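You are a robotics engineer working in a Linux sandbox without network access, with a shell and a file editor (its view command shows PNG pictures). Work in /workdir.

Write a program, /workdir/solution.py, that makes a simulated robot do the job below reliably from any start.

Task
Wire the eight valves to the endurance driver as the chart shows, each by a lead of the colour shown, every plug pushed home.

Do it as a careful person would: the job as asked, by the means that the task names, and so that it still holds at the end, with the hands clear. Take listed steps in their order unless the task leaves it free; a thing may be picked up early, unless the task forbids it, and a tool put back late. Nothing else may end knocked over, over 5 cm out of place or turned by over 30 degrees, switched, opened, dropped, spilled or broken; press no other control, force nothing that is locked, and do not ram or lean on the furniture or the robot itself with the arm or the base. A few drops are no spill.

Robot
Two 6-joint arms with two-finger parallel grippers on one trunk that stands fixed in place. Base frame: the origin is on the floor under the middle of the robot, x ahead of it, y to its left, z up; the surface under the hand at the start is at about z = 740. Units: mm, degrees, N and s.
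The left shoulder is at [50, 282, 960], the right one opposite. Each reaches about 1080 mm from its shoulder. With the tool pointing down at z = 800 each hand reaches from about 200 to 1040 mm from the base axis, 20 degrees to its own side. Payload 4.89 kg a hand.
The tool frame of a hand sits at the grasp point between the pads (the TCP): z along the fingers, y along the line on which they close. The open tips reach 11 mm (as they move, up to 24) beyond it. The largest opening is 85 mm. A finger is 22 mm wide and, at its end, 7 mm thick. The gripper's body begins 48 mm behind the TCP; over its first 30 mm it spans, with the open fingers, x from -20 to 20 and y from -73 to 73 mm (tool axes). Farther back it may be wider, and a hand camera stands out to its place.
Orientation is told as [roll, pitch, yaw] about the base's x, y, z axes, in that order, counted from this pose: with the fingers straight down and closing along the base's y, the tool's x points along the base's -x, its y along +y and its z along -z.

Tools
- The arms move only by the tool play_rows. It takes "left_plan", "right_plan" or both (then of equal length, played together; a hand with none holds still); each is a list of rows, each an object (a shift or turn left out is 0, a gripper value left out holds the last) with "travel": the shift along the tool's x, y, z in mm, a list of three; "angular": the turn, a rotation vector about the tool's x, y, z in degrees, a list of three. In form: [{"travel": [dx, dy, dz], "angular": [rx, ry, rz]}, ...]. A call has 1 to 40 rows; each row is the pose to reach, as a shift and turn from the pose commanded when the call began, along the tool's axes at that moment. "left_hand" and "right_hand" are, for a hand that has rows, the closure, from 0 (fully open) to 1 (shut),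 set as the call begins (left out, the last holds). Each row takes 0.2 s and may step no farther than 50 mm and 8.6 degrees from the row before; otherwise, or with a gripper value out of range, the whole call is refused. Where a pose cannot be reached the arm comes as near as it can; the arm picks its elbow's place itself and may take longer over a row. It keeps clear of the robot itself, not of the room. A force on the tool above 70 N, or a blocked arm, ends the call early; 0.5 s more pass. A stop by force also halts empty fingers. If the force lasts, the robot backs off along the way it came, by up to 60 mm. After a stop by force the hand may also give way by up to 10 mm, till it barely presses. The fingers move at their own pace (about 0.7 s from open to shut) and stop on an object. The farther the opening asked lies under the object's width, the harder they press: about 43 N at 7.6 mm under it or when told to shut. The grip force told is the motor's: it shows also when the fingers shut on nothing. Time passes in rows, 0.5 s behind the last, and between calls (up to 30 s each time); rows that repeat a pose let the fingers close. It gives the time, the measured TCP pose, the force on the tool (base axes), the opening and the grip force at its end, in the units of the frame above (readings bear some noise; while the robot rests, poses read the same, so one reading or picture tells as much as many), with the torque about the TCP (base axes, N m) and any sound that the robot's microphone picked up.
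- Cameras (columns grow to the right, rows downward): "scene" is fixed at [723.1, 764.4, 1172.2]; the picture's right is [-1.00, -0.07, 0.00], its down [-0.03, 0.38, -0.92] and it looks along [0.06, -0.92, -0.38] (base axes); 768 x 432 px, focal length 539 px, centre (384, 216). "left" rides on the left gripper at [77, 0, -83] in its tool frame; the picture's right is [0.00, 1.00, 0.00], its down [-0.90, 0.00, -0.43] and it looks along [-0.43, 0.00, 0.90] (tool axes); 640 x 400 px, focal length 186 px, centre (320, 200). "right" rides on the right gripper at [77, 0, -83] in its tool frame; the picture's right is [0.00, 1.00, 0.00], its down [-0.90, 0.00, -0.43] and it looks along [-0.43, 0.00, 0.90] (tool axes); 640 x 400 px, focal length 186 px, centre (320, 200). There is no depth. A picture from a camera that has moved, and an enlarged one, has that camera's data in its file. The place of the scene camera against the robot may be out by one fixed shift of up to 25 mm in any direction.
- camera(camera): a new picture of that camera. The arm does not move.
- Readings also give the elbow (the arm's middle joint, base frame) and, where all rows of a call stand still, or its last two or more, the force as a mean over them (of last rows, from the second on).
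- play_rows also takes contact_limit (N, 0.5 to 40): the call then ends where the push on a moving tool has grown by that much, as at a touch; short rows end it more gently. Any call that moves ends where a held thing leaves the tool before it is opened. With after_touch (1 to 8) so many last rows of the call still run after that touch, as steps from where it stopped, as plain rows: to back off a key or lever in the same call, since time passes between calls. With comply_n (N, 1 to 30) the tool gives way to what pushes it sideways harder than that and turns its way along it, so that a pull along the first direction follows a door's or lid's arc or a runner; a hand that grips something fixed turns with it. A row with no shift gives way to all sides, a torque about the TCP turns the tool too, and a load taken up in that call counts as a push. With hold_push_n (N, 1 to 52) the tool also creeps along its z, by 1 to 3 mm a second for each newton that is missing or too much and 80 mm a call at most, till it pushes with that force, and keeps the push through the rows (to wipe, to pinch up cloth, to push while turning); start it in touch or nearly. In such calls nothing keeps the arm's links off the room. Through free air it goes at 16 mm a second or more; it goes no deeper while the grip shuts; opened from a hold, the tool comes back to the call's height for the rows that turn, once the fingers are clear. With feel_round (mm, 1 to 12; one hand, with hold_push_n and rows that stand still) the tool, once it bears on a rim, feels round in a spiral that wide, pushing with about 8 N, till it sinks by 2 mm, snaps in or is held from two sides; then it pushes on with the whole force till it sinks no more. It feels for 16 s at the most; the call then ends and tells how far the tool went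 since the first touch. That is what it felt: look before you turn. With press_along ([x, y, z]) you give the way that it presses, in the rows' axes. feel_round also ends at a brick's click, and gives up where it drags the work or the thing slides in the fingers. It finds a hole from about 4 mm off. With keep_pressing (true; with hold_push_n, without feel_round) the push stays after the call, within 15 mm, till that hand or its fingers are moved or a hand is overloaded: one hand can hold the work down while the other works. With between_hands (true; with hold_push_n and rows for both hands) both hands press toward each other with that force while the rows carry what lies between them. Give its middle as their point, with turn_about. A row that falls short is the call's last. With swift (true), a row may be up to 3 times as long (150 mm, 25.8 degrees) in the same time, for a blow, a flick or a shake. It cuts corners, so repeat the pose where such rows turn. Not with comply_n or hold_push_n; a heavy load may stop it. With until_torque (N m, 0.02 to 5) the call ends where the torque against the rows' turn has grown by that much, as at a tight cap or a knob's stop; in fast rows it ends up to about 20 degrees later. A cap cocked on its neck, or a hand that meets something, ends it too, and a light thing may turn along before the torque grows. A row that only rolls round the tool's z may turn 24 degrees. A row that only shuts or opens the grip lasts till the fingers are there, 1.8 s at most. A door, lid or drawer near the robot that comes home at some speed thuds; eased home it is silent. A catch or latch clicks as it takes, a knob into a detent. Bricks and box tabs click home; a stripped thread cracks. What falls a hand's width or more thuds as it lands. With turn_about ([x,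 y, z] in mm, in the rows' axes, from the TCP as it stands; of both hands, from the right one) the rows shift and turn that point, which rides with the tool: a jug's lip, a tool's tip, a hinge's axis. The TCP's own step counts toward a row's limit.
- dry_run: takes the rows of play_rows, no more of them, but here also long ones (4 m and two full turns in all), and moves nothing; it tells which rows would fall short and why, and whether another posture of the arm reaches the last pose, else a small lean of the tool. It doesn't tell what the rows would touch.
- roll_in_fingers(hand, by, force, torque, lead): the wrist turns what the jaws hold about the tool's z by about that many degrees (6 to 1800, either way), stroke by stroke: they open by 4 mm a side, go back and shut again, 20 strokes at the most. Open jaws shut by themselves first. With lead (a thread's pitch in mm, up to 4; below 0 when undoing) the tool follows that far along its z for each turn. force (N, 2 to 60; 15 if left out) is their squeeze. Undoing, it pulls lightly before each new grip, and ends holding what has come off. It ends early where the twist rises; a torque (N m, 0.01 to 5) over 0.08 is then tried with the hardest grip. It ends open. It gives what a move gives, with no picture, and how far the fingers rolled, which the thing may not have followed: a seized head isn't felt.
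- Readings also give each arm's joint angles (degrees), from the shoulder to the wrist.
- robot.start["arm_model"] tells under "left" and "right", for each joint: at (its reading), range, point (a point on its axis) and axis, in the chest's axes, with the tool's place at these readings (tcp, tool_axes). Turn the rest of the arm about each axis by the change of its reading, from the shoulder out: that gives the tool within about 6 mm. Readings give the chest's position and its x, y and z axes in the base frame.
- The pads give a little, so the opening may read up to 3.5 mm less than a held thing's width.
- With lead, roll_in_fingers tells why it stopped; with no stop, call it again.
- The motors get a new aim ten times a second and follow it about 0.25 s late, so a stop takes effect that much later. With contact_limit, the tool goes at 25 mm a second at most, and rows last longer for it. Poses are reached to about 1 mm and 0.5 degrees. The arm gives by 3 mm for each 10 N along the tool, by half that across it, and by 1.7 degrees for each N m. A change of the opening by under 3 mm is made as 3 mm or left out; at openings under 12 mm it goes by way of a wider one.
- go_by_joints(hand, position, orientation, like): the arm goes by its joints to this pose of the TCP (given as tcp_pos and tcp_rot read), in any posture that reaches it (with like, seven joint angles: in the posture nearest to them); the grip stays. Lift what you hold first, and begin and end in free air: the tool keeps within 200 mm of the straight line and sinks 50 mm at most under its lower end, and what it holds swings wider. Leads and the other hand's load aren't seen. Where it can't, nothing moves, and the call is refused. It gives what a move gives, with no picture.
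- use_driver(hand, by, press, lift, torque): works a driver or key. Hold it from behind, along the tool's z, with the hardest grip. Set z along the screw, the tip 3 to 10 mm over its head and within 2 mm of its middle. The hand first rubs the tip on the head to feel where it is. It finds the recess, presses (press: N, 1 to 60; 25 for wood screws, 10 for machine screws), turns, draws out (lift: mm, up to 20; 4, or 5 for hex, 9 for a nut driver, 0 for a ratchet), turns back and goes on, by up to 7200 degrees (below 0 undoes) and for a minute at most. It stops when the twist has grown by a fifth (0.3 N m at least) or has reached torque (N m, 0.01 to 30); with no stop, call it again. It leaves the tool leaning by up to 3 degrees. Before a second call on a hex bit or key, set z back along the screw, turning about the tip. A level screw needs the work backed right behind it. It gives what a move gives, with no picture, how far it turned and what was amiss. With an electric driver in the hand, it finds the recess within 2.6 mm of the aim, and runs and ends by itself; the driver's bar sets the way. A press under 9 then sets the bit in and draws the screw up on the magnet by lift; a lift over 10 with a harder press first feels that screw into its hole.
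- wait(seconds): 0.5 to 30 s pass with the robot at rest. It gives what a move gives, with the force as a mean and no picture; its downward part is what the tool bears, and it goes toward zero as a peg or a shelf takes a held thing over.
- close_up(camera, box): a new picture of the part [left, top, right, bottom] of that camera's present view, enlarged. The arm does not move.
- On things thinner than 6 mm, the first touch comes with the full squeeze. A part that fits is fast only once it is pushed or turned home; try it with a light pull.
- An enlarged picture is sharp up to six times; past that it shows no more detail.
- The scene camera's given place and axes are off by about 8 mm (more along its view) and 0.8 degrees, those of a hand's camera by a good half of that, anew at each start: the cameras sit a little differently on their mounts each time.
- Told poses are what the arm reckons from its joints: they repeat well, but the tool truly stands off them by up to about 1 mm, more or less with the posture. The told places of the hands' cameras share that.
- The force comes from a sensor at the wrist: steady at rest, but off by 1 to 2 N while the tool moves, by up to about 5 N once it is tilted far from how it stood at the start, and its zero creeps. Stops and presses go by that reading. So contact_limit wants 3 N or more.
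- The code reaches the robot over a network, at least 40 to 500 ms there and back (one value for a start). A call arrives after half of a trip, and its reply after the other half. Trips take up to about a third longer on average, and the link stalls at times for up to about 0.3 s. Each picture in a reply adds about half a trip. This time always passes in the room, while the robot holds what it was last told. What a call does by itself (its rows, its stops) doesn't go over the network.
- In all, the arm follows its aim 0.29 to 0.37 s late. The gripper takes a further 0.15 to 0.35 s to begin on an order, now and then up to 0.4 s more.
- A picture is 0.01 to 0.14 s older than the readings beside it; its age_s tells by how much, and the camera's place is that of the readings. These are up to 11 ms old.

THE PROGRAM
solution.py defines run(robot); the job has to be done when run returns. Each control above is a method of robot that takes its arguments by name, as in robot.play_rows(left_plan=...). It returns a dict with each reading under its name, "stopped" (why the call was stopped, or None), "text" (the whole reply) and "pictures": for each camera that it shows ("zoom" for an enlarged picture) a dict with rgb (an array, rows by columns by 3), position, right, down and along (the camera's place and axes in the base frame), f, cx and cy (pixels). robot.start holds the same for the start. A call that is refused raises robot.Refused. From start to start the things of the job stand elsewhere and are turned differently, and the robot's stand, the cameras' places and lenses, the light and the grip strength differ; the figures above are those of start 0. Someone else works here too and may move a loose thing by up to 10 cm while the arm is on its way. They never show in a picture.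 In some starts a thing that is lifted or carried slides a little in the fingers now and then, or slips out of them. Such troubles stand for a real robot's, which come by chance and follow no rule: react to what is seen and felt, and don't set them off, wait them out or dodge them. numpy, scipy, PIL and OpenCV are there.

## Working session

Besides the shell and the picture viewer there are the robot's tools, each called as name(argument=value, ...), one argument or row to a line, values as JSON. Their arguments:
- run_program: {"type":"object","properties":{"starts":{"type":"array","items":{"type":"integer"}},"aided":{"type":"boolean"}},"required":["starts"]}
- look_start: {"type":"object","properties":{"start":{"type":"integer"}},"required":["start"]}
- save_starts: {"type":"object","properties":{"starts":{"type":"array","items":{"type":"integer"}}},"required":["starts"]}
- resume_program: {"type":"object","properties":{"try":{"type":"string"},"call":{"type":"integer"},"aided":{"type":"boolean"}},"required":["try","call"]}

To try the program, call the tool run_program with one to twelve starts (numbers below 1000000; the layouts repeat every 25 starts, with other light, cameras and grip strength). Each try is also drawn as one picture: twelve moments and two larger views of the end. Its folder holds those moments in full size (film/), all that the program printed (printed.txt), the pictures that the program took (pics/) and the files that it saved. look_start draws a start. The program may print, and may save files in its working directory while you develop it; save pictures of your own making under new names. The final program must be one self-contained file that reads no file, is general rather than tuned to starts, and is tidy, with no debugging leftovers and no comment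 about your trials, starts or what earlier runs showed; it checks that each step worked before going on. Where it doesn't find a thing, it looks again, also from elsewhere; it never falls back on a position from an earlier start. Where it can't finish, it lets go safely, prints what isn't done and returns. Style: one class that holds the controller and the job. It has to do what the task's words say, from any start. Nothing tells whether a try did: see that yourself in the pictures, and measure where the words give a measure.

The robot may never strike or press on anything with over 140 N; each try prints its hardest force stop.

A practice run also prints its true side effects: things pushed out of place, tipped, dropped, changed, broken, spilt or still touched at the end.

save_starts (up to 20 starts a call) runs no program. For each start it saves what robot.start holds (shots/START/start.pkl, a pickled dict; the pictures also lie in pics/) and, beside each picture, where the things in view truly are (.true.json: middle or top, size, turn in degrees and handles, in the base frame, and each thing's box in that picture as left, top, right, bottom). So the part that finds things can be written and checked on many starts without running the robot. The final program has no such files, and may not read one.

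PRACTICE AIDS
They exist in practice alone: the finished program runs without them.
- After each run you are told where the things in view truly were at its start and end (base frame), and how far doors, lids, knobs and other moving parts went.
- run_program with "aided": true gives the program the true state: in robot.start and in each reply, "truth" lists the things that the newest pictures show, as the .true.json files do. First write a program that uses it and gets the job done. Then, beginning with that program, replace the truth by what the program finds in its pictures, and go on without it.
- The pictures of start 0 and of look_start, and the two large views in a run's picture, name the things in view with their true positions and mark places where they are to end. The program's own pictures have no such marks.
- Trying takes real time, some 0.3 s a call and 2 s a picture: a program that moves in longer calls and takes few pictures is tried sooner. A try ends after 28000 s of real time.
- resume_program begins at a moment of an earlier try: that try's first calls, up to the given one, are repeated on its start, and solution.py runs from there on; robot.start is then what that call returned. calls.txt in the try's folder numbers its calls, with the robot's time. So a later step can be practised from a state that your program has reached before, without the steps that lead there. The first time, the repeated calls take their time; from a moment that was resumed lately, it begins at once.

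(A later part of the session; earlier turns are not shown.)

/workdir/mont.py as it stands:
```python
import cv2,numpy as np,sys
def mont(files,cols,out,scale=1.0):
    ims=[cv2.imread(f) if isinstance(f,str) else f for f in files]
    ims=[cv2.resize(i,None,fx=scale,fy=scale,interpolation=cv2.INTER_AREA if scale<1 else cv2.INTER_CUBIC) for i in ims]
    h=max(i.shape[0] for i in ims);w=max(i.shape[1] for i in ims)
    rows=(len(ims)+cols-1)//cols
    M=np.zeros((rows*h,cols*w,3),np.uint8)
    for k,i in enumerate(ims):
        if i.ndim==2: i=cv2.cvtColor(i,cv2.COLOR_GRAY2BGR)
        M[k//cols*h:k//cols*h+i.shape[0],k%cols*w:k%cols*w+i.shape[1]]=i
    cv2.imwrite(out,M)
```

run_program(
  starts=[11,12,13,14,15,16,17,18,19,20,21,22],
)

```text
start 11: the program ran to its end; ended at 971 s after 639 calls; force stops 0; side effects: none; picture: runs/017_start11/film.png
truly, at the start (base frame, mm): yellow test lead middle [1010.0, 228.0, 743.0]; yellow plug middle [920.0, 285.0, 747.0], turned -112.0 degrees; yellow plug middle [902.0, 241.0, 747.0], turned -112.0 degrees; blue test lead middle [918.0, 193.0, 743.0]; blue plug middle [812.0, 221.0, 747.0], turned -86.0 degrees; blue plug middle [815.0, 173.0, 747.0], turned -86.0 degrees; blue test lead middle [927.0, -31.0, 743.0]; blue plug middle [832.0, 23.0, 747.0], turned -106.0 degrees; blue plug middle [821.0, -24.0, 747.0], turned -106.0 degrees; yellow test lead middle [968.0, 86.0, 743.0]; yellow plug middle [874.0, 118.0, 747.0], turned -107.0 degrees; yellow plug middle [860.0, 72.0, 747.0], turned -107.0 degrees; blue test lead middle [925.0, -158.0, 743.0]; blue plug middle [817.0, -149.0, 747.0], turned -82.0 degrees; blue plug middle [824.0, -197.0, 747.0], turned -82.0 degrees; yellow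 test lead middle [944.0, -100.0, 743.0]
truly, at the end (base frame, mm): yellow test lead middle [748.0, 157.0, 829.0]; yellow plug middle [710.0, 238.0, 821.0], turned 161.0 degrees; yellow plug middle [710.0, 73.0, 807.0], turned 25.0 degrees; blue test lead middle [744.0, 76.0, 818.0]; blue plug middle [710.0, 146.0, 821.0], turned 164.0 degrees; blue plug middle [710.0, 7.0, 808.0], turned 6.0 degrees; blue test lead middle [738.0, 161.0, 842.0]; blue plug middle [710.0, 284.0, 821.0], turned 164.0 degrees; blue plug middle [710.0, 40.0, 807.0], turned 21.0 degrees; yellow test lead middle [740.0, 86.0, 830.0]; yellow plug middle [710.0, 192.0, 821.0], turned 135.0 degrees; yellow plug middle [710.0, -24.0, 807.0], turned 76.0 degrees; blue test lead middle [745.0, -165.0, 837.0]; blue plug middle [710.0, -57.0, 807.0], turned 162.0 degrees; blue plug middle [710.0, -272.0, 821.0], turned 15.0 degrees; yellow test lead middle [733.0, -244.0, 881.0]
All eight valves are wired.

start 12: the program ran to its end; ended at 924 s after 635 calls; force stops 0; side effects: none; picture: runs/017_start12/film.png
truly, at the start (base frame, mm): yellow test lead middle [929.0, 452.0, 743.0]; yellow plug middle [821.0, 445.0, 747.0], turned -74.0 degrees; yellow plug middle [835.0, 399.0, 747.0], turned -74.0 degrees; blue test lead middle [964.0, 317.0, 743.0]; blue plug middle [856.0, 315.0, 747.0], turned -76.0 degrees; blue plug middle [868.0, 268.0, 747.0], turned -76.0 degrees; blue test lead middle [908.0, 100.0, 743.0]; blue plug middle [805.0, 132.0, 747.0], turned -95.0 degrees; blue plug middle [801.0, 85.0, 747.0], turned -95.0 degrees; yellow test lead middle [958.0, 203.0, 743.0]; yellow plug middle [851.0, 223.0, 747.0], turned -88.0 degrees;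 yellow plug middle [853.0, 175.0, 747.0], turned -88.0 degrees; blue test lead middle [953.0, -131.0, 743.0]; blue plug middle [872.0, -60.0, 747.0], turned -119.0 degrees; blue plug middle [849.0, -102.0, 747.0], turned -116.0 degrees; yellow test lead middle [973.0, 21.0, 743.0]
truly, at the end (base frame, mm): yellow test lead middle [748.0, 256.0, 826.0]; yellow plug middle [710.0, 338.0, 821.0], turned 144.0 degrees; yellow plug middle [710.0, 173.0, 807.0], turned 21.0 degrees; blue test lead middle [748.0, -141.0, 827.0]; blue plug middle [710.0, -53.0, 807.0], turned 147.0 degrees; blue plug middle [710.0, -218.0, 821.0], turned 9.0 degrees; blue test lead middle [741.0, -65.0, 831.0]; blue plug middle [710.0, 44.0, 807.0], turned 161.0 degrees; blue plug middle [710.0, -172.0, 821.0], turned 17.0 degrees; yellow test lead middle [746.0, -55.0, 814.0]; yellow plug middle [710.0, 13.0, 807.0], turned 137.0 degrees; yellow plug middle [710.0, -126.0, 821.0], turned 6.0 degrees; blue test lead middle [742.0, 263.0, 836.0]; blue plug middle [710.0, 384.0, 821.0], turned 175.0 degrees; blue plug middle [710.0, 140.0, 807.0], turned 24.0 degrees; yellow test lead middle [740.0, -147.0, 837.0]
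Setback: the plug sits badly in the fingers
All eight valves are wired.

start 13: the program ran to its end; ended at 1155 s after 597 calls; force stops 0; side effects: none; picture: runs/017_start13/film.png
truly, at the start (base frame, mm): yellow test lead middle [932.0, 385.0, 743.0]; yellow plug middle [824.0, 394.0, 747.0], turned -82.0 degrees; yellow plug middle [831.0, 347.0, 747.0], turned -82.0 degrees; blue test lead middle [967.0, 249.0, 743.0]; blue plug middle [860.0, 257.0, 747.0], turned -81.0 degrees; blue plug middle [868.0, 210.0, 747.0], turned -81.0 degrees; blue test lead middle [915.0, 61.0, 745.0]; blue plug middle [808.0, 86.0, 747.0], turned -92.0 degrees; blue plug middle [814.0, 41.0, 747.0], turned -92.0 degrees; yellow test lead middle [933.0, 140.0, 743.0]; yellow plug middle [829.0, 170.0, 747.0], turned -94.0 degrees; yellow plug middle [826.0, 123.0, 747.0], turned -94.0 degrees; blue test lead middle [1004.0, -101.0, 743.0]; blue plug middle [897.0, -87.0, 747.0], turned -85.0 degrees; blue plug middle [902.0, -134.0, 747.0], turned -85.0 degrees; yellow test lead middle [901.0, -1.0, 744.0]
truly, at the end (base frame, mm): yellow test lead middle [742.0, -108.0, 814.0]; yellow plug middle [710.0, -38.0, 807.0], turned 139.0 degrees; yellow plug middle [710.0, -176.0, 821.0], turned 8.0 degrees; blue test lead middle [750.0, -189.0, 832.0]; blue plug middle [710.0, -102.0, 807.0], turned 138.0 degrees; blue plug middle [710.0, -268.0, 821.0], turned 12.0 degrees; blue test lead middle [736.0, 213.0, 847.0]; blue plug middle [710.0, 90.0, 807.0], turned -164.0 degrees; blue plug middle [710.0, 334.0, 821.0], turned -42.0 degrees; yellow test lead middle [750.0, 205.0, 830.0]; yellow plug middle [710.0, 288.0, 821.0], turned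 158.0 degrees; yellow plug middle [710.0, 122.0, 807.0], turned 19.0 degrees; blue test lead middle [745.0, -114.0, 838.0]; blue plug middle [710.0, -6.0, 807.0], turned 159.0 degrees; blue plug middle [710.0, -222.0, 821.0], turned 21.0 degrees; yellow test lead middle [742.0, 139.0, 834.0]
All eight valves are wired.

start 14: the program ran to its end; ended at 810 s after 592 calls; force stops 0; side effects: none; picture: runs/017_start14/film.png
truly, at the start (base frame, mm): yellow test lead middle [1002.0, 231.0, 744.0]; yellow plug middle [893.0, 238.0, 747.0], turned -84.0 degrees; yellow plug middle [903.0, 195.0, 747.0], turned -85.0 degrees; blue test lead middle [923.0, 247.0, 743.0]; blue plug middle [817.0, 266.0, 747.0], turned -88.0 degrees; blue plug middle [819.0, 218.0, 747.0], turned -88.0 degrees; blue test lead middle [929.0, 45.0, 743.0]; blue plug middle [825.0, 74.0, 747.0], turned -92.0 degrees; blue plug middle [823.0, 26.0, 747.0], turned -92.0 degrees; yellow test lead middle [937.0, 143.0, 743.0]; yellow plug middle [831.0, 164.0, 747.0], turned -91.0 degrees; yellow plug middle [831.0, 117.0, 747.0], turned -87.0 degrees; blue test lead middle [967.0, -116.0, 743.0]; blue plug middle [862.0, -93.0, 747.0], turned -89.0 degrees; blue plug middle [862.0, -141.0, 747.0], turned -89.0 degrees; yellow test lead middle [931.0, -47.0, 743.0]
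truly, at the end (base frame, mm): yellow test lead middle [738.0, -193.0, 848.0]; yellow plug middle [710.0, -70.0, 807.0], turned 137.0 degrees; yellow plug middle [710.0, -314.0, 821.0], turned 9.0 degrees; blue test lead middle [741.0, 212.0, 845.0]; blue plug middle [710.0, 334.0, 821.0], turned 171.0 degrees; blue plug middle [710.0, 90.0, 807.0], turned 15.0 degrees; blue test lead middle [745.0, -115.0, 837.0]; blue plug middle [710.0, -7.0, 807.0], turned 162.0 degrees; blue plug middle [710.0, -222.0, 821.0], turned 18.0 degrees; yellow test lead middle [743.0, 134.0, 834.0]; yellow plug middle [710.0, 242.0, 821.0], turned 161.0 degrees; yellow plug middle [710.0, 26.0, 807.0], turned 17.0 degrees; blue test lead middle [751.0, -186.0, 832.0]; blue plug middle [710.0, -102.0, 807.0], turned 162.0 degrees; blue plug middle [710.0, -268.0, 821.0], turned 17.0 degrees; yellow test lead middle [751.0, 205.0, 832.0]
All eight valves are wired.

start 15: the program ran to its end; ended at 849 s after 616 calls; force stops 0; side effects: none; picture: runs/017_start15/film.png
truly, at the start (base frame, mm): yellow test lead middle [907.0, 330.0, 743.0]; yellow plug middle [803.0, 298.0, 747.0], turned -60.0 degrees; yellow plug middle [827.0, 257.0, 747.0], turned -60.0 degrees; blue test lead middle [960.0, 147.0, 743.0]; blue plug middle [855.0, 170.0, 747.0], turned -90.0 degrees; blue plug middle [855.0, 122.0, 747.0], turned -90.0 degrees; blue test lead middle [945.0, -53.0, 743.0]; blue plug middle [839.0, -33.0, 747.0], turned -88.0 degrees; blue plug middle [841.0, -81.0, 747.0], turned -88.0 degrees; yellow test lead middle [922.0, 25.0, 743.0]; yellow plug middle [823.0, 69.0, 747.0], turned -101.0 degrees; yellow plug middle [813.0, 22.0, 747.0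], turned -101.0 degrees; blue test lead middle [962.0, -208.0, 743.0]; blue plug middle [856.0, -192.0, 747.0], turned -86.0 degrees; blue plug middle [859.0, -240.0, 747.0], turned -86.0 degrees; yellow test lead middle [928.0, -135.0, 743.0]
truly, at the end (base frame, mm): yellow test lead middle [750.0, 106.0, 828.0]; yellow plug middle [710.0, 188.0, 821.0], turned 163.0 degrees; yellow plug middle [710.0, 22.0, 807.0], turned 19.0 degrees; blue test lead middle [738.0, -210.0, 824.0]; blue plug middle [710.0, -107.0, 807.0], turned 146.0 degrees; blue plug middle [710.0, -322.0, 821.0], turned 10.0 degrees; blue test lead middle [736.0, 114.0, 844.0]; blue plug middle [710.0, 234.0, 821.0], turned 177.0 degrees; blue plug middle [710.0, -10.0, 807.0], turned 31.0 degrees; yellow test lead middle [739.0, -292.0, 841.0]; yellow plug middle [710.0, -170.0, 807.0], turned 162.0 degrees; yellow plug middle [710.0, -414.0, 821.0], turned 23.0 degrees; blue test lead middle [749.0, -286.0, 828.0]; blue plug middle [710.0, -203.0, 807.0], turned 162.0 degrees; blue plug middle [710.0, -368.0, 821.0], turned 17.0 degrees; yellow test lead middle [743.0, 37.0, 840.0]
All eight valves are wired.

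start 16: the program ran to its end; ended at 1761 s after 1095 calls; force stops 0; side effects: none; picture: runs/017_start16/film.png
truly, at the start (base frame, mm): yellow test lead middle [984.0, 421.0, 743.0]; yellow plug middle [881.0, 456.0, 747.0], turned -96.0 degrees; yellow plug middle [876.0, 408.0, 747.0], turned -96.0 degrees; blue test lead middle [996.0, 279.0, 744.0]; blue plug middle [903.0, 291.0, 747.0], turned -105.0 degrees; blue plug middle [891.0, 245.0, 747.0], turned -105.0 degrees; blue test lead middle [897.0, 132.0, 743.0]; blue plug middle [797.0, 172.0, 747.0], turned -98.0 degrees; blue plug middle [790.0, 124.0, 747.0], turned -98.0 degrees; yellow test lead middle [926.0, 254.0, 743.0]; yellow plug middle [823.0, 290.0, 747.0], turned -93.0 degrees; yellow plug middle [820.0, 242.0, 747.0], turned -93.0 degrees; blue test lead middle [937.0, -57.0, 743.0]; blue plug middle [854.0, -7.0, 747.0], turned -124.0 degrees; blue plug middle [827.0, -47.0, 747.0], turned -124.0 degrees; yellow test lead middle [925.0, 52.0, 743.0]
truly, at the end (base frame, mm): yellow test lead middle [746.0, -13.0, 822.0]; yellow plug middle [710.0, 62.0, 807.0], turned 139.0 degrees; yellow plug middle [710.0, -76.0, 821.0], turned 9.0 degrees; blue test lead middle [900.0, -122.0, 750.0]; blue plug middle [952.0, -9.0, 747.0], turned 15.0 degrees; blue plug middle [879.0, -225.0, 747.0], turned 89.0 degrees; blue test lead middle [748.0, 228.0, 820.0]; blue plug middle [710.0, 296.0, 821.0], turned 166.0 degrees; blue plug middle [710.0, 158.0, 807.0], turned 19.0 degrees; yellow test lead middle [670.0, 235.0, 860.0]; yellow plug middle [710.0, 126.0, 807.0], turned 36.0 degrees; yellow plug middle [710.0, 342.0, 821.0], turned -177.0 degrees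; blue test lead middle [740.0, -16.0, 837.0]; blue plug middle [710.0, 93.0, 807.0], turned 147.0 degrees; blue plug middle [710.0, -122.0, 821.0], turned 47.0 degrees; yellow test lead middle [752.0, 308.0, 839.0]
Setback: the arm does not reach its goal
Setback: the arm does not reach its goal
Setback: the arm does not reach its goal
Setback: the arm does not reach its goal
Setback: the arm does not reach its goal
Setback: the arm does not reach its goal
Setback: the arm does not reach its goal
Setback: the arm does not reach its goal
Setback: the arm does not reach its goal
Setback: the arm does not reach its goal
Setback: the arm does not reach its goal
Setback: the arm does not reach its goal
Setback: the arm does not reach its goal
Setback: the arm does not reach its goal
Setback: the arm does not reach its goal
Setback: the arm does not reach its goal
Setback: the arm does not reach its goal
Setback: the arm does not reach its goal
Setback: the arm does not reach its goal
Setback: the arm does not reach its goal
Setback: the arm does not reach its goal
Setback: the arm does not reach its goal
Setback: the arm does not reach its goal
Setback: the arm does not reach its goal
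Setback: the arm does not reach its goal
Setback: the arm does not reach its goal
Setback: the arm does not reach its goal
Setback: the arm does not reach its goal
Setback: the arm does not reach its goal
Setback: the arm does not reach its goal
Not done: channel 2 to valve A with a blue lead.
Not done: channel 7 to valve H with a yellow lead.

start 17: the program ran to its end; ended at 812 s after 601 calls; force stops 0; side effects: none; picture: runs/017_start17/film.png
truly, at the start (base frame, mm): yellow test lead middle [938.0, 280.0, 743.0]; yellow plug middle [881.0, 363.0, 747.0], turned -124.0 degrees; yellow plug middle [833.0, 329.0, 747.0], turned -128.0 degrees; blue test lead middle [928.0, 244.0, 745.0]; blue plug middle [816.0, 272.0, 747.0], turned -95.0 degrees; blue plug middle [831.0, 226.0, 747.0], turned -96.0 degrees; blue test lead middle [919.0, 66.0, 743.0]; blue plug middle [812.0, 86.0, 747.0], turned -85.0 degrees; blue plug middle [815.0, 38.0, 747.0], turned -87.0 degrees; yellow test lead middle [916.0, 138.0, 743.0]; yellow plug middle [815.0, 170.0, 747.0], turned -96.0 degrees; yellow plug middle [807.0, 123.0, 747.0], turned -92.0 degrees; blue test lead middle [967.0, -173.0, 744.0]; blue plug middle [894.0, -94.0, 747.0], turned -125.0 degrees; blue plug middle [867.0, -134.0, 747.0], turned -123.0 degrees; yellow test lead middle [919.0, -111.0, 743.0]
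truly, at the end (base frame, mm): yellow test lead middle [750.0, 205.0, 831.0]; yellow plug middle [710.0, 288.0, 821.0], turned 156.0 degrees; yellow plug middle [710.0, 122.0, 807.0], turned 20.0 degrees; blue test lead middle [752.0, -190.0, 836.0]; blue plug middle [710.0, -102.0, 807.0], turned 151.0 degrees; blue plug middle [710.0, -268.0, 821.0], turned 3.0 degrees; blue test lead middle [745.0, -115.0, 838.0]; blue plug middle [710.0, -7.0, 807.0], turned 162.0 degrees; blue plug middle [710.0, -222.0, 821.0], turned 13.0 degrees; yellow test lead middle [741.0, 134.0, 834.0]; yellow plug middle [710.0, 242.0, 821.0], turned 158.0 degrees; yellow plug middle [710.0, 26.0, 807.0], turned 20.0 degrees; blue test lead middle [737.0, 214.0, 846.0]; blue plug middle [710.0, 334.0, 821.0], turned 175.0 degrees; blue plug middle [710.0, 90.0, 807.0], turned 32.0 degrees; yellow test lead middle [738.0, -193.0, 850.0]
All eight valves are wired.

start 18: the program ran to its end; ended at 1007 s after 585 calls; force stops 0; side effects: none; picture: runs/017_start18/film.png
truly, at the start (base frame, mm): yellow test lead middle [997.0, 303.0, 743.0]; yellow plug middle [896.0, 344.0, 747.0], turned -99.0 degrees; yellow plug middle [889.0, 296.0, 747.0], turned -99.0 degrees; blue test lead middle [916.0, 230.0, 744.0]; blue plug middle [818.0, 280.0, 747.0], turned -103.0 degrees; blue plug middle [811.0, 233.0, 747.0], turned -105.0 degrees; blue test lead middle [937.0, 52.0, 743.0]; blue plug middle [831.0, 68.0, 747.0], turned -86.0 degrees; blue plug middle [835.0, 20.0, 747.0], turned -86.0 degrees; yellow test lead middle [952.0, 168.0, 745.0]; yellow plug middle [846.0, 177.0, 747.0], turned -80.0 degrees; yellow plug middle [849.0, 130.0,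 747.0], turned -85.0 degrees; blue test lead middle [957.0, -123.0, 743.0]; blue plug middle [851.0, -106.0, 747.0], turned -86.0 degrees; blue plug middle [854.0, -154.0, 747.0], turned -86.0 degrees; yellow test lead middle [958.0, -24.0, 743.0]
truly, at the end (base frame, mm): yellow test lead middle [746.0, -104.0, 823.0]; yellow plug middle [710.0, -37.0, 807.0], turned 133.0 degrees; yellow plug middle [710.0, -176.0, 821.0], turned 9.0 degrees; blue test lead middle [743.0, -119.0, 838.0]; blue plug middle [710.0, -7.0, 807.0], turned 150.0 degrees; blue plug middle [710.0, -222.0, 821.0], turned -1.0 degrees; blue test lead middle [738.0, 214.0, 845.0]; blue plug middle [710.0, 334.0, 821.0], turned 176.0 degrees; blue plug middle [710.0, 90.0, 807.0], turned 32.0 degrees; yellow test lead middle [743.0, 134.0, 835.0]; yellow plug middle [710.0, 242.0, 821.0], turned 156.0 degrees; yellow plug middle [710.0, 26.0, 807.0], turned 22.0 degrees; blue test lead middle [750.0, 125.0, 822.0]; blue plug middle [710.0, 196.0, 821.0], turned 176.0 degrees; blue plug middle [710.0, 57.0, 808.0], turned 30.0 degrees; yellow test lead middle [740.0, -192.0, 846.0]
All eight valves are wired.

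start 19: the program ran to its end; ended at 1001 s after 596 calls; force stops 0; side effects: none; picture: runs/017_start19/film.png
truly, at the start (base frame, mm): yellow test lead middle [967.0, 316.0, 743.0]; yellow plug middle [860.0, 306.0, 747.0], turned -72.0 degrees; yellow plug middle [875.0, 261.0, 747.0], turned -72.0 degrees; blue test lead middle [1006.0, 211.0, 743.0]; blue plug middle [900.0, 192.0, 747.0], turned -67.0 degrees; blue plug middle [919.0, 148.0, 747.0], turned -67.0 degrees; blue test lead middle [941.0, 25.0, 744.0]; blue plug middle [833.0, 36.0, 747.0], turned -83.0 degrees; blue plug middle [839.0, -11.0, 747.0], turned -83.0 degrees; yellow test lead middle [944.0, 117.0, 743.0]; yellow plug middle [834.0, 127.0, 747.0], turned -77.0 degrees; yellow plug middle [845.0, 80.0, 747.0], turned -77.0 degrees; blue test lead middle [922.0, -195.0, 743.0]; blue plug middle [823.0, -152.0, 747.0], turned -101.0 degrees; blue plug middle [814.0, -199.0, 747.0], turned -101.0 degrees; yellow test lead middle [896.0, -23.0, 743.0]
truly, at the end (base frame, mm): yellow test lead middle [747.0, -155.0, 821.0]; yellow plug middle [710.0, -87.0, 807.0], turned 139.0 degrees; yellow plug middle [710.0, -226.0, 821.0], turned 10.0 degrees; blue test lead middle [739.0, 162.0, 844.0]; blue plug middle [710.0, 284.0, 821.0], turned 166.0 degrees; blue plug middle [710.0, 40.0, 807.0], turned 17.0 degrees; blue test lead middle [745.0, -168.0, 839.0]; blue plug middle [710.0, -56.0, 807.0], turned 163.0 degrees; blue plug middle [710.0, -272.0, 821.0], turned 6.0 degrees; yellow test lead middle [738.0, -242.0, 850.0]; yellow plug middle [710.0, -120.0, 807.0], turned 153.0 degrees; yellow plug middle [711.0, -364.0, 821.0], turned -17.0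 degrees; blue test lead middle [753.0, -235.0, 834.0]; blue plug middle [710.0, -152.0, 807.0], turned 162.0 degrees; blue plug middle [711.0, -318.0, 821.0], turned 21.0 degrees; yellow test lead middle [742.0, 87.0, 838.0]
All eight valves are wired.

start 20: the program ran to its end; ended at 922 s after 635 calls; force stops 0; side effects: none; picture: runs/017_start20/film.png
truly, at the start (base frame, mm): yellow test lead middle [950.0, 372.0, 743.0]; yellow plug middle [841.0, 378.0, 747.0], turned -80.0 degrees; yellow plug middle [850.0, 331.0, 747.0], turned -80.0 degrees; blue test lead middle [970.0, 222.0, 743.0]; blue plug middle [865.0, 247.0, 747.0], turned -90.0 degrees; blue plug middle [865.0, 199.0, 747.0], turned -90.0 degrees; blue test lead middle [945.0, 43.0, 743.0]; blue plug middle [846.0, 83.0, 747.0], turned -99.0 degrees; blue plug middle [838.0, 36.0, 747.0], turned -99.0 degrees; yellow test lead middle [928.0, 145.0, 743.0]; yellow plug middle [823.0, 169.0, 747.0], turned -90.0 degrees; yellow plug middle [823.0, 121.0, 747.0], turned -90.0 degrees; blue test lead middle [929.0, -145.0, 743.0]; blue plug middle [832.0, -109.0, 747.0], turned -105.0 degrees; blue plug middle [820.0, -156.0, 747.0], turned -105.0 degrees; yellow test lead middle [966.0, -35.0, 743.0]
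truly, at the end (base frame, mm): yellow test lead middle [744.0, -107.0, 816.0]; yellow plug middle [710.0, -37.0, 808.0], turned 145.0 degrees; yellow plug middle [710.0, -176.0, 821.0], turned 6.0 degrees; blue test lead middle [746.0, 129.0, 815.0]; blue plug middle [710.0, 196.0, 821.0], turned 162.0 degrees; blue plug middle [710.0, 57.0, 807.0], turned 21.0 degrees; blue test lead middle [741.0, -117.0, 835.0]; blue plug middle [710.0, -6.0, 807.0], turned 149.0 degrees; blue plug middle [710.0, -222.0, 821.0], turned 7.0 degrees; yellow test lead middle [743.0, 135.0, 833.0]; yellow plug middle [710.0, 242.0, 821.0], turned 157.0 degrees; yellow plug middle [710.0, 27.0, 807.0], turned 21.0 degrees; blue test lead middle [737.0, 214.0, 851.0]; blue plug middle [710.0, 334.0, 821.0], turned -146.0 degrees; blue plug middle [710.0, 90.0, 807.0], turned 23.0 degrees; yellow test lead middle [748.0, 210.0, 826.0]
Setback: the lead slipped out of the fingers
All eight valves are wired.

start 21: the program ran to its end; ended at 3704 s after 1893 calls; force stops 0; side effects: none; picture: runs/017_start21/film.png
truly, at the start (base frame, mm): yellow test lead middle [1016.0, 291.0, 743.0]; yellow plug middle [920.0, 339.0, 747.0], turned -104.0 degrees; yellow plug middle [908.0, 293.0, 747.0], turned -104.0 degrees; blue test lead middle [1032.0, 211.0, 743.0]; blue plug middle [936.0, 242.0, 747.0], turned -109.0 degrees; blue plug middle [921.0, 197.0, 747.0], turned -109.0 degrees; blue test lead middle [961.0, 22.0, 743.0]; blue plug middle [865.0, 71.0, 747.0], turned -104.0 degrees; blue plug middle [853.0, 24.0, 747.0], turned -104.0 degrees; yellow test lead middle [950.0, 143.0, 743.0]; yellow plug middle [845.0, 165.0, 747.0], turned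 -90.0 degrees; yellow plug middle [845.0, 117.0, 747.0], turned -90.0 degrees; blue test lead middle [987.0, -128.0, 743.0]; blue plug middle [885.0, -109.0, 747.0], turned -90.0 degrees; blue plug middle [885.0, -157.0, 747.0], turned -90.0 degrees; yellow test lead middle [911.0, -106.0, 744.0]
truly, at the end (base frame, mm): yellow test lead middle [1016.0, 291.0, 743.0]; yellow plug middle [920.0, 339.0, 747.0], turned -104.0 degrees; yellow plug middle [908.0, 293.0, 747.0], turned -104.0 degrees; blue test lead middle [1032.0, 211.0, 743.0]; blue plug middle [936.0, 242.0, 747.0], turned -109.0 degrees; blue plug middle [921.0, 197.0, 747.0], turned -109.0 degrees; blue test lead middle [961.0, 22.0, 743.0]; blue plug middle [865.0, 71.0, 747.0], turned -104.0 degrees; blue plug middle [853.0, 24.0, 747.0], turned -104.0 degrees; yellow test lead middle [950.0, 143.0, 743.0]; yellow plug middle [845.0, 165.0, 747.0], turned -90.0 degrees; yellow plug middle [845.0, 117.0, 747.0], turned -90.0 degrees; blue test lead middle [987.0, -128.0, 743.0]; blue plug middle [885.0, -109.0, 747.0], turned -90.0 degrees; blue plug middle [885.0, -157.0, 747.0], turned -90.0 degrees; yellow test lead middle [911.0, -106.0, 744.0]
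Setback: a plug has come out
Setback: a plug has come out
Setback: a plug has come out
Setback: a plug has come out
Setback: a plug has come out
Setback: a plug has come out
Setback: a plug has come out
Setback: a plug has come out
Setback: a plug has come out
Setback: a plug has come out
Setback: a plug has come out
Setback: a plug has come out
Setback: a plug has come out
Setback: a plug has come out
Setback: a plug has come out
Setback: a plug has come out
Setback: a plug has come out
Setback: a plug has come out
Setback: a plug has come out
Setback: a plug has come out
Setback: a plug has come out
Setback: a plug has come out
Setback: a plug has come out
Setback: a plug has come out
Setback: a plug has come out
Setback: a plug has come out
Setback: a plug has come out
Setback: a plug has come out
Setback: a plug has come out
Setback: a plug has come out
Not done: channel 3 to valve D with a blue lead.
Not done: channel 6 to valve E with a yellow lead.
Not done: channel 1 to valve B with a yellow lead.
Not done: channel 8 to valve G with a blue lead.
Not done: channel 4 to valve C with a yellow lead.
Not done: channel 5 to valve F with a blue lead.
Not done: channel 2 to valve A with a blue lead.
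Not done: channel 7 to valve H with a yellow lead.

start 22: the program ran to its end; ended at 1462 s after 757 calls; force stops 0; side effects: none; picture: runs/017_start22/film.png
truly, at the start (base frame, mm): yellow test lead middle [958.0, 376.0, 743.0]; yellow plug middle [850.0, 364.0, 747.0], turned -71.0 degrees; yellow plug middle [866.0, 319.0, 747.0], turned -71.0 degrees; blue test lead middle [916.0, 215.0, 743.0]; blue plug middle [815.0, 250.0, 747.0], turned -96.0 degrees; blue plug middle [810.0, 202.0, 747.0], turned -96.0 degrees; blue test lead middle [945.0, 34.0, 743.0]; blue plug middle [848.0, 81.0, 747.0], turned -103.0 degrees; blue plug middle [838.0, 34.0, 747.0], turned -103.0 degrees; yellow test lead middle [928.0, 145.0, 743.0]; yellow plug middle [823.0, 169.0, 747.0], turned -90.0 degrees; yellow plug middle [823.0, 121.0, 747.0], turned -90.0 degrees; blue test lead middle [986.0, -105.0, 744.0]; blue plug middle [902.0, -40.0, 747.0], turned -82.0 degrees; blue plug middle [908.0, -88.0, 747.0], turned -82.0 degrees; yellow test lead middle [908.0, -31.0, 743.0]
truly, at the end (base frame, mm): yellow test lead middle [743.0, -107.0, 813.0]; yellow plug middle [710.0, -37.0, 807.0], turned 138.0 degrees; yellow plug middle [710.0, -176.0, 821.0], turned 10.0 degrees; blue test lead middle [750.0, -190.0, 830.0]; blue plug middle [710.0, -102.0, 807.0], turned 150.0 degrees; blue plug middle [710.0, -268.0, 821.0], turned 8.0 degrees; blue test lead middle [744.0, -118.0, 838.0]; blue plug middle [710.0, -7.0, 807.0], turned 146.0 degrees; blue plug middle [710.0, -222.0, 821.0], turned 8.0 degrees; yellow test lead middle [739.0, 134.0, 831.0]; yellow plug middle [710.0, 242.0, 821.0], turned 155.0 degrees; yellow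 plug middle [710.0, 26.0, 807.0], turned 24.0 degrees; blue test lead middle [733.0, 210.0, 848.0]; blue plug middle [710.0, 334.0, 821.0], turned 85.0 degrees; blue plug middle [709.0, 90.0, 807.0], turned -62.0 degrees; yellow test lead middle [737.0, -194.0, 848.0]
Setback: the arm does not reach its goal
Setback: the arm does not reach its goal
Setback: the arm does not reach its goal
Setback: the arm does not reach its goal
Setback: the arm does not reach its goal
Setback: the arm does not reach its goal
Setback: the arm does not reach its goal
Setback: the arm does not reach its goal
Setback: the arm does not reach its goal
Setback: the arm does not reach its goal
Setback: the arm does not reach its goal
Setback: the plug sits badly in the fingers
All eight valves are wired.
```

```bash
cd /workdir; grep -E "seated" runs/017_start21/log.txt | head -8 | cut -c1-200; echo; grep -n -m3 -B7 TROUBLE runs/017_start16/log.txt | cut -c1-260; echo;  grep -n -m2 -B7 TROUBLE runs/017_start22/log.txt | cut -c1-260; python - <<'E'
import re,glob,numpy as np
for d in sorted(glob.glob('runs/017_start*')):
    v=[float(x) for l in open(d+'/log.txt') if 'seated' in l for x in re.findall(r'\d+: ([\d.]+)',l)]
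    print(d,len(v),np.percentile(v,[0,5,25,50]).round(2))
E
```

```text
[156 c88 s28] seated {3: 1.0, 6: 0.0}
[156 c89 s29] seated {}
[159 c91 s30] seated {6: 0.0}
[159 c92 s31] seated {}
[163 c94 s32] seated {6: 0.0}
[163 c95 s33] seated {}
[273 c148 s48] seated {3: 1.0, 6: 0.0}
[273 c149 s49] seated {}

273-[748 c495 s200] hanging blue [ 860.35    1.42 1059.  ] [0.43 0.18 0.88] tip [ 847.2    -4.25 1031.85] s1.00 f0.91
274-[748 c496 s201] hanging blue [ 860.35    1.42 1058.98] [0.43 0.18 0.88] tip [ 847.2    -4.24 1031.82] s1.00 f0.91
275-[751 c498 s202] hanging blue [ 859.63    1.63 1058.62] [0.43 0.19 0.88] tip [ 846.44   -4.15 1031.5 ] s1.00 f0.91
276-[753 c500 s203] held left blue [ 5.25 -0.51 15.  ] [-0.82  0.   -0.57] tip [30.5  -0.65 32.47] s0.92 f0.91 width 14.5
277-[753 c500 s203] STEP (5, 0, 'blue') held ['right', 'left'] ready ['right', 'left'] plugged [1, 2, 3, 4, 6, 7, 8, 9, 11, 12, 13, 14]
278-[757 c502 s204] held left blue [ 5.15 -0.5  15.13] [-0.82  0.   -0.57] tip [30.39 -0.62 32.62] s0.90 f0.99 width 14.5
279-[757 c503 s205] held right blue [ 5.52  0.01 15.07] [-0.81  0.   -0.58] tip [30.46 -0.08 32.97] s0.95 f1.00 width 14.8
280:[766 c507 s205] TROUBLE Trouble('the arm does not reach its goal') [14.5, 14.8]
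281-[771 c511 s205] regroup [14.5, 14.8] ['right', 'left']
282-[771 c511 s205] STEP (5, 0, 'blue') held ['right', 'left'] ready ['right', 'left'] plugged [1, 2, 3, 4, 6, 7, 8, 9, 11, 12, 13, 14]
283-[775 c513 s206] held left blue [ 5.07 -0.44 15.26] [-0.82  0.   -0.57] tip [30.33 -0.48 32.71] s0.00 f0.99 width 14.5
284-[775 c514 s207] held right blue [ 5.47  0.   15.09] [-0.81  0.   -0.58] tip [30.4  -0.04 33.01] s0.90 f1.00 width 14.8
285:[785 c518 s207] TROUBLE Trouble('the arm does not reach its goal') [14.5, 14.8]
286-[789 c522 s207] regroup [14.5, 14.8] ['right', 'left']
287-[789 c522 s207] STEP (5, 0, 'blue') held ['right', 'left'] ready ['right', 'left'] plugged [1, 2, 3, 4, 6, 7, 8, 9, 11, 12, 13, 14]
288-[794 c524 s208] held left blue [ 4.98 -0.44 15.38] [-0.82  0.   -0.57] tip [30.21 -0.55 32.87] s0.00 f0.99 width 14.5
289-[794 c525 s209] held right blue [ 5.39  0.01 15.17] [-0.81  0.   -0.58] tip [30.33 -0.02 33.08] s0.90 f0.99 width 14.8
290:[802 c529 s209] TROUBLE Trouble('the arm does not reach its goal') [14.5, 14.8]

288-[991 c527 s208] seated {1: 1.0, 2: 1.0, 3: 0.97, 4: 1.0, 6: 1.0, 7: 1.0}
289-[991 c528 s209] seated {9: 0.93, 10: 0.99, 11: 0.8, 12: 0.98, 13: 0.79, 14: 0.85, 15: 1.0}
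290-[991 c529 s209] STEP (5, 0, 'blue') held [] ready [] plugged [1, 2, 3, 4, 6, 7, 8, 9, 10, 11, 12, 13, 14, 15]
291-[996 c532 s211] survey left cost 16.8 along 5 at [842.5  -31.43 746.53] hd 65 pitch 0 room [32.52 32.52] bend -82 open 26.0 blue [840.37 -35.96 746.53] [ 0.43  0.9  -0.05] tip [827.31 -63.7  748.05] s0.85 f0.64
292-[1004 c535 s212] hover left cost 18.4 along 5 at [842.61 -31.   747.08] hd 64 pitch 0 room [32.52 32.52] bend -56 open 26.0 blue [840.45 -35.51 747.08] [ 0.43  0.9  -0.02] tip [827.19 -63.19 747.8 ] s0.98 f0.75
293-[1010 c538 s212] down [0.09 0.8  0.28] None
294-[1012 c539 s212] width 14.0
295:[1018 c542 s212] TROUBLE Trouble('the arm does not reach its goal') [14.0, 0.0]
296-[1023 c545 s212] regroup [14.0, 0.0] ['left']
297:[1034 c551 s212] TROUBLE Trouble('the arm does not reach its goal') [14.0, 0.0]
runs/017_start11 67 [0.99 1.   1.   1.  ]
runs/017_start12 69 [0.97 1.   1.   1.  ]
runs/017_start13 70 [0.96 1.   1.   1.  ]
runs/017_start14 67 [0.97 1.   1.   1.  ]
runs/017_start15 66 [0.99 1.   1.   1.  ]
runs/017_start16 40 [0.97 1.   1.   1.  ]
runs/017_start17 68 [0.88 1.   1.   1.  ]
runs/017_start18 68 [0.99 1.   1.   1.  ]
runs/017_start19 68 [0.97 0.99 1.   1.  ]
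runs/017_start20 69 [0.98 1.   1.   1.  ]
runs/017_start21 120 [0. 0. 0. 0.]
runs/017_start22 68 [0.73 0.8  0.94 1.  ]
```

```bash
cd /workdir && head -3 runs/017_start21/log.txt | cut -c1-250; grep -E "push|SOUND" runs/017_start21/log.txt | head -8 | cut -c1-200;  python - <<'E'
from mont import mont
import glob
mont([f'runs/017_start21/s{i:03d}.jpg' for i in (27,28,30)]+[sorted(glob.glob('runs/017_start21/n*done.jpg'))[0],sorted(glob.glob('runs/017_start16/n*trouble.jpg'))[0],sorted(glob.glob('runs/017_start22/n*trouble.jpg'))[0]],3,'v/a.png',0.85)
E
sed -n 505,508p runs/017_start16/calls.txt | cut -c1-600; sed -n 296,330p runs/017_start22/log.txt | cut -c1-160
```

```text
[2 c3 s0] rig 14.5 [716.  22.] 0.0
[23 c18 s0] left: 48/49 [ 7 12 13  8  8] [710.57  11.02 739.62  -0.02  -0.09  -0.1    0.47  -0.17  -0.22   0.59  -3.75  -2.67  -0.13   0.33  -0.59  -0.19]
[23 c18 s0] right: 43/43 [ 8 11 11  8  5] [709.74  42.27 740.71   0.04   0.    -0.     0.     0.1  -31.99   0.4    0.97   0.63  -8.81   0.23   0.2    0.4 ]
[121 c70 s25] push 3 0 0 3.0: off [0.53 0.18 6.2 ] F [0.1 0.5 7.6] False
[123 c71 s25] push 3 0 0 -7.0: off [0.33 0.08 0.3 ] F [-0.1  0.8 15.4] True
[124 c72 s25] push 3 0 0 1.8: off [0.63 0.08 0.4 ] F [ 3.4 -0.9 -1.7] False
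[143 c81 s27] push 6 0 0 3.0: off [0.31 0.01 5.68] F [-0.5 -1.   5. ] False
[145 c82 s27] push 6 0 0 -7.0: off [ 0.11 -0.09 -0.62] F [ 0.2 -0.6 11.3] True
[147 c83 s27] push 6 0 0 0.9: off [ 0.51  0.11 -0.52] F [-0.4 -0.2 -2.6] False
[182 c104 s0] SOUND ['heard: pop']
[197 c106 s0] SOUND ['heard: pop']
505 763.6 s play_rows
506 765.0 s play_rows
507 766.3 s play_rows
508 766.5 s camera
[1023 c545 s212] regroup [14.0, 0.0] ['left']
[1034 c551 s212] TROUBLE Trouble('the arm does not reach its goal') [14.0, 0.0]
[1038 c554 s212] regroup [14.0, 0.0] ['left']
[1045 c558 s212] TROUBLE Trouble('the arm does not reach its goal') [13.6, 0.0]
[1050 c561 s212] regroup [13.6, 0.0] ['left']
[1056 c565 s212] TROUBLE Trouble('the arm does not reach its goal') [13.6, 0.0]
[1061 c568 s212] regroup [13.6, 0.0] ['left']
[1068 c572 s212] TROUBLE Trouble('the arm does not reach its goal') [13.6, 0.0]
[1072 c575 s212] regroup [13.6, 0.0] ['left']
[1079 c579 s212] TROUBLE Trouble('the arm does not reach its goal') [13.6, 0.0]
[1084 c582 s212] regroup [13.6, 0.0] ['left']
[1090 c586 s212] TROUBLE Trouble('the arm does not reach its goal') [13.6, 0.0]
[1095 c589 s212] regroup [13.6, 0.0] ['left']
[1101 c593 s212] TROUBLE Trouble('the arm does not reach its goal') [13.6, 0.0]
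[1106 c596 s212] regroup [13.6, 0.0] ['left']
[1112 c600 s212] TROUBLE Trouble('the arm does not reach its goal') [13.6, 0.0]
[1117 c603 s212] regroup [13.6, 0.0] ['left']
[1123 c607 s212] TROUBLE Trouble('the arm does not reach its goal') [13.6, 0.0]
[1128 c610 s212] regroup [13.6, 0.0] ['left']
[1134 c614 s212] TROUBLE Trouble('the arm does not reach its goal') [13.6, 0.0]
[1139 c617 s212] regroup [13.6, 0.0] ['left']
[1144 c620 s212] STEP (5, 0, 'blue') held ['left'] ready [] plugged [1, 2, 3, 4, 6, 7, 8, 9, 10, 11, 12, 13, 14, 15]
[1155 c624 s213] hanging blue [ 877.55   -1.97 1051.28] [-0.12  0.35  0.93] tip [ 881.23  -12.64 1022.73] s0.86 f0.82
[1155 c625 s214] hanging blue [ 877.36   -2.02 1051.4 ] [-0.13  0.35  0.93] tip [ 881.39  -12.66 1022.89] s0.86 f0.84
[1155 c626 s215] hanging blue [ 877.51   -2.02 1051.32] [-0.12  0.35  0.93] tip [ 881.21  -12.7  1022.77] s0.86 f0.83
[1160 c628 s216] hanging blue [ 870.67   -2.54 1051.09] [-0.17  0.34  0.92] tip [ 876.04  -13.02 1022.73] s0.92 f0.82
[1160 c629 s217] hanging blue [ 870.63   -2.57 1051.12] [-0.17  0.34  0.92] tip [ 875.99  -13.07 1022.77] s0.93 f0.83
[1160 c630 s218] hanging blue [ 870.21   -2.61 1051.14] [-0.18  0.34  0.92] tip [ 875.75  -13.06 1022.81] s0.93 f0.82
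[1165 c632 s219] hanging blue [ 869.56   -2.59 1051.25] [-0.17  0.34  0.92] tip [ 874.93  -13.14 1022.92] s0.97 f0.80
[1168 c634 s220] held right blue [ 4.56  0.24 15.66] [-0.79 -0.01 -0.62] tip [28.72  0.48 34.6 ] s0.88 f0.90 width 14.8
[1168 c634 s220] STEP (5, 0, 'blue') held ['left', 'right'] ready ['right'] plugged [1, 2, 3, 4, 6, 7, 8, 9, 10, 11, 12, 13, 14, 15]
[1180 c639 s221] hanging blue [ 875.57   -1.27 1058.44] [ 0.09 -0.56  0.83] tip [ 872.85   15.84 1033.1 ] s0.78 f0.78
[1180 c640 s222] hanging blue [ 872.32  -21.91 1057.76] [-0.01 -0.51  0.86] tip [ 872.74   -6.32 1031.32] s0.89 f0.80
[1180 c641 s223] hanging blue [ 910.46  -42.12 1060.47] [-0.   -0.46  0.89] tip [ 910.53  -27.93 1033.25] s0.82 f0.81
[1192 c643 s224] hanging blue [ 910.34  -20.5  1059.8 ] [ 0.01 -0.51  0.86] tip [ 909.95   -4.79 1033.43] s0.87 f0.73
```

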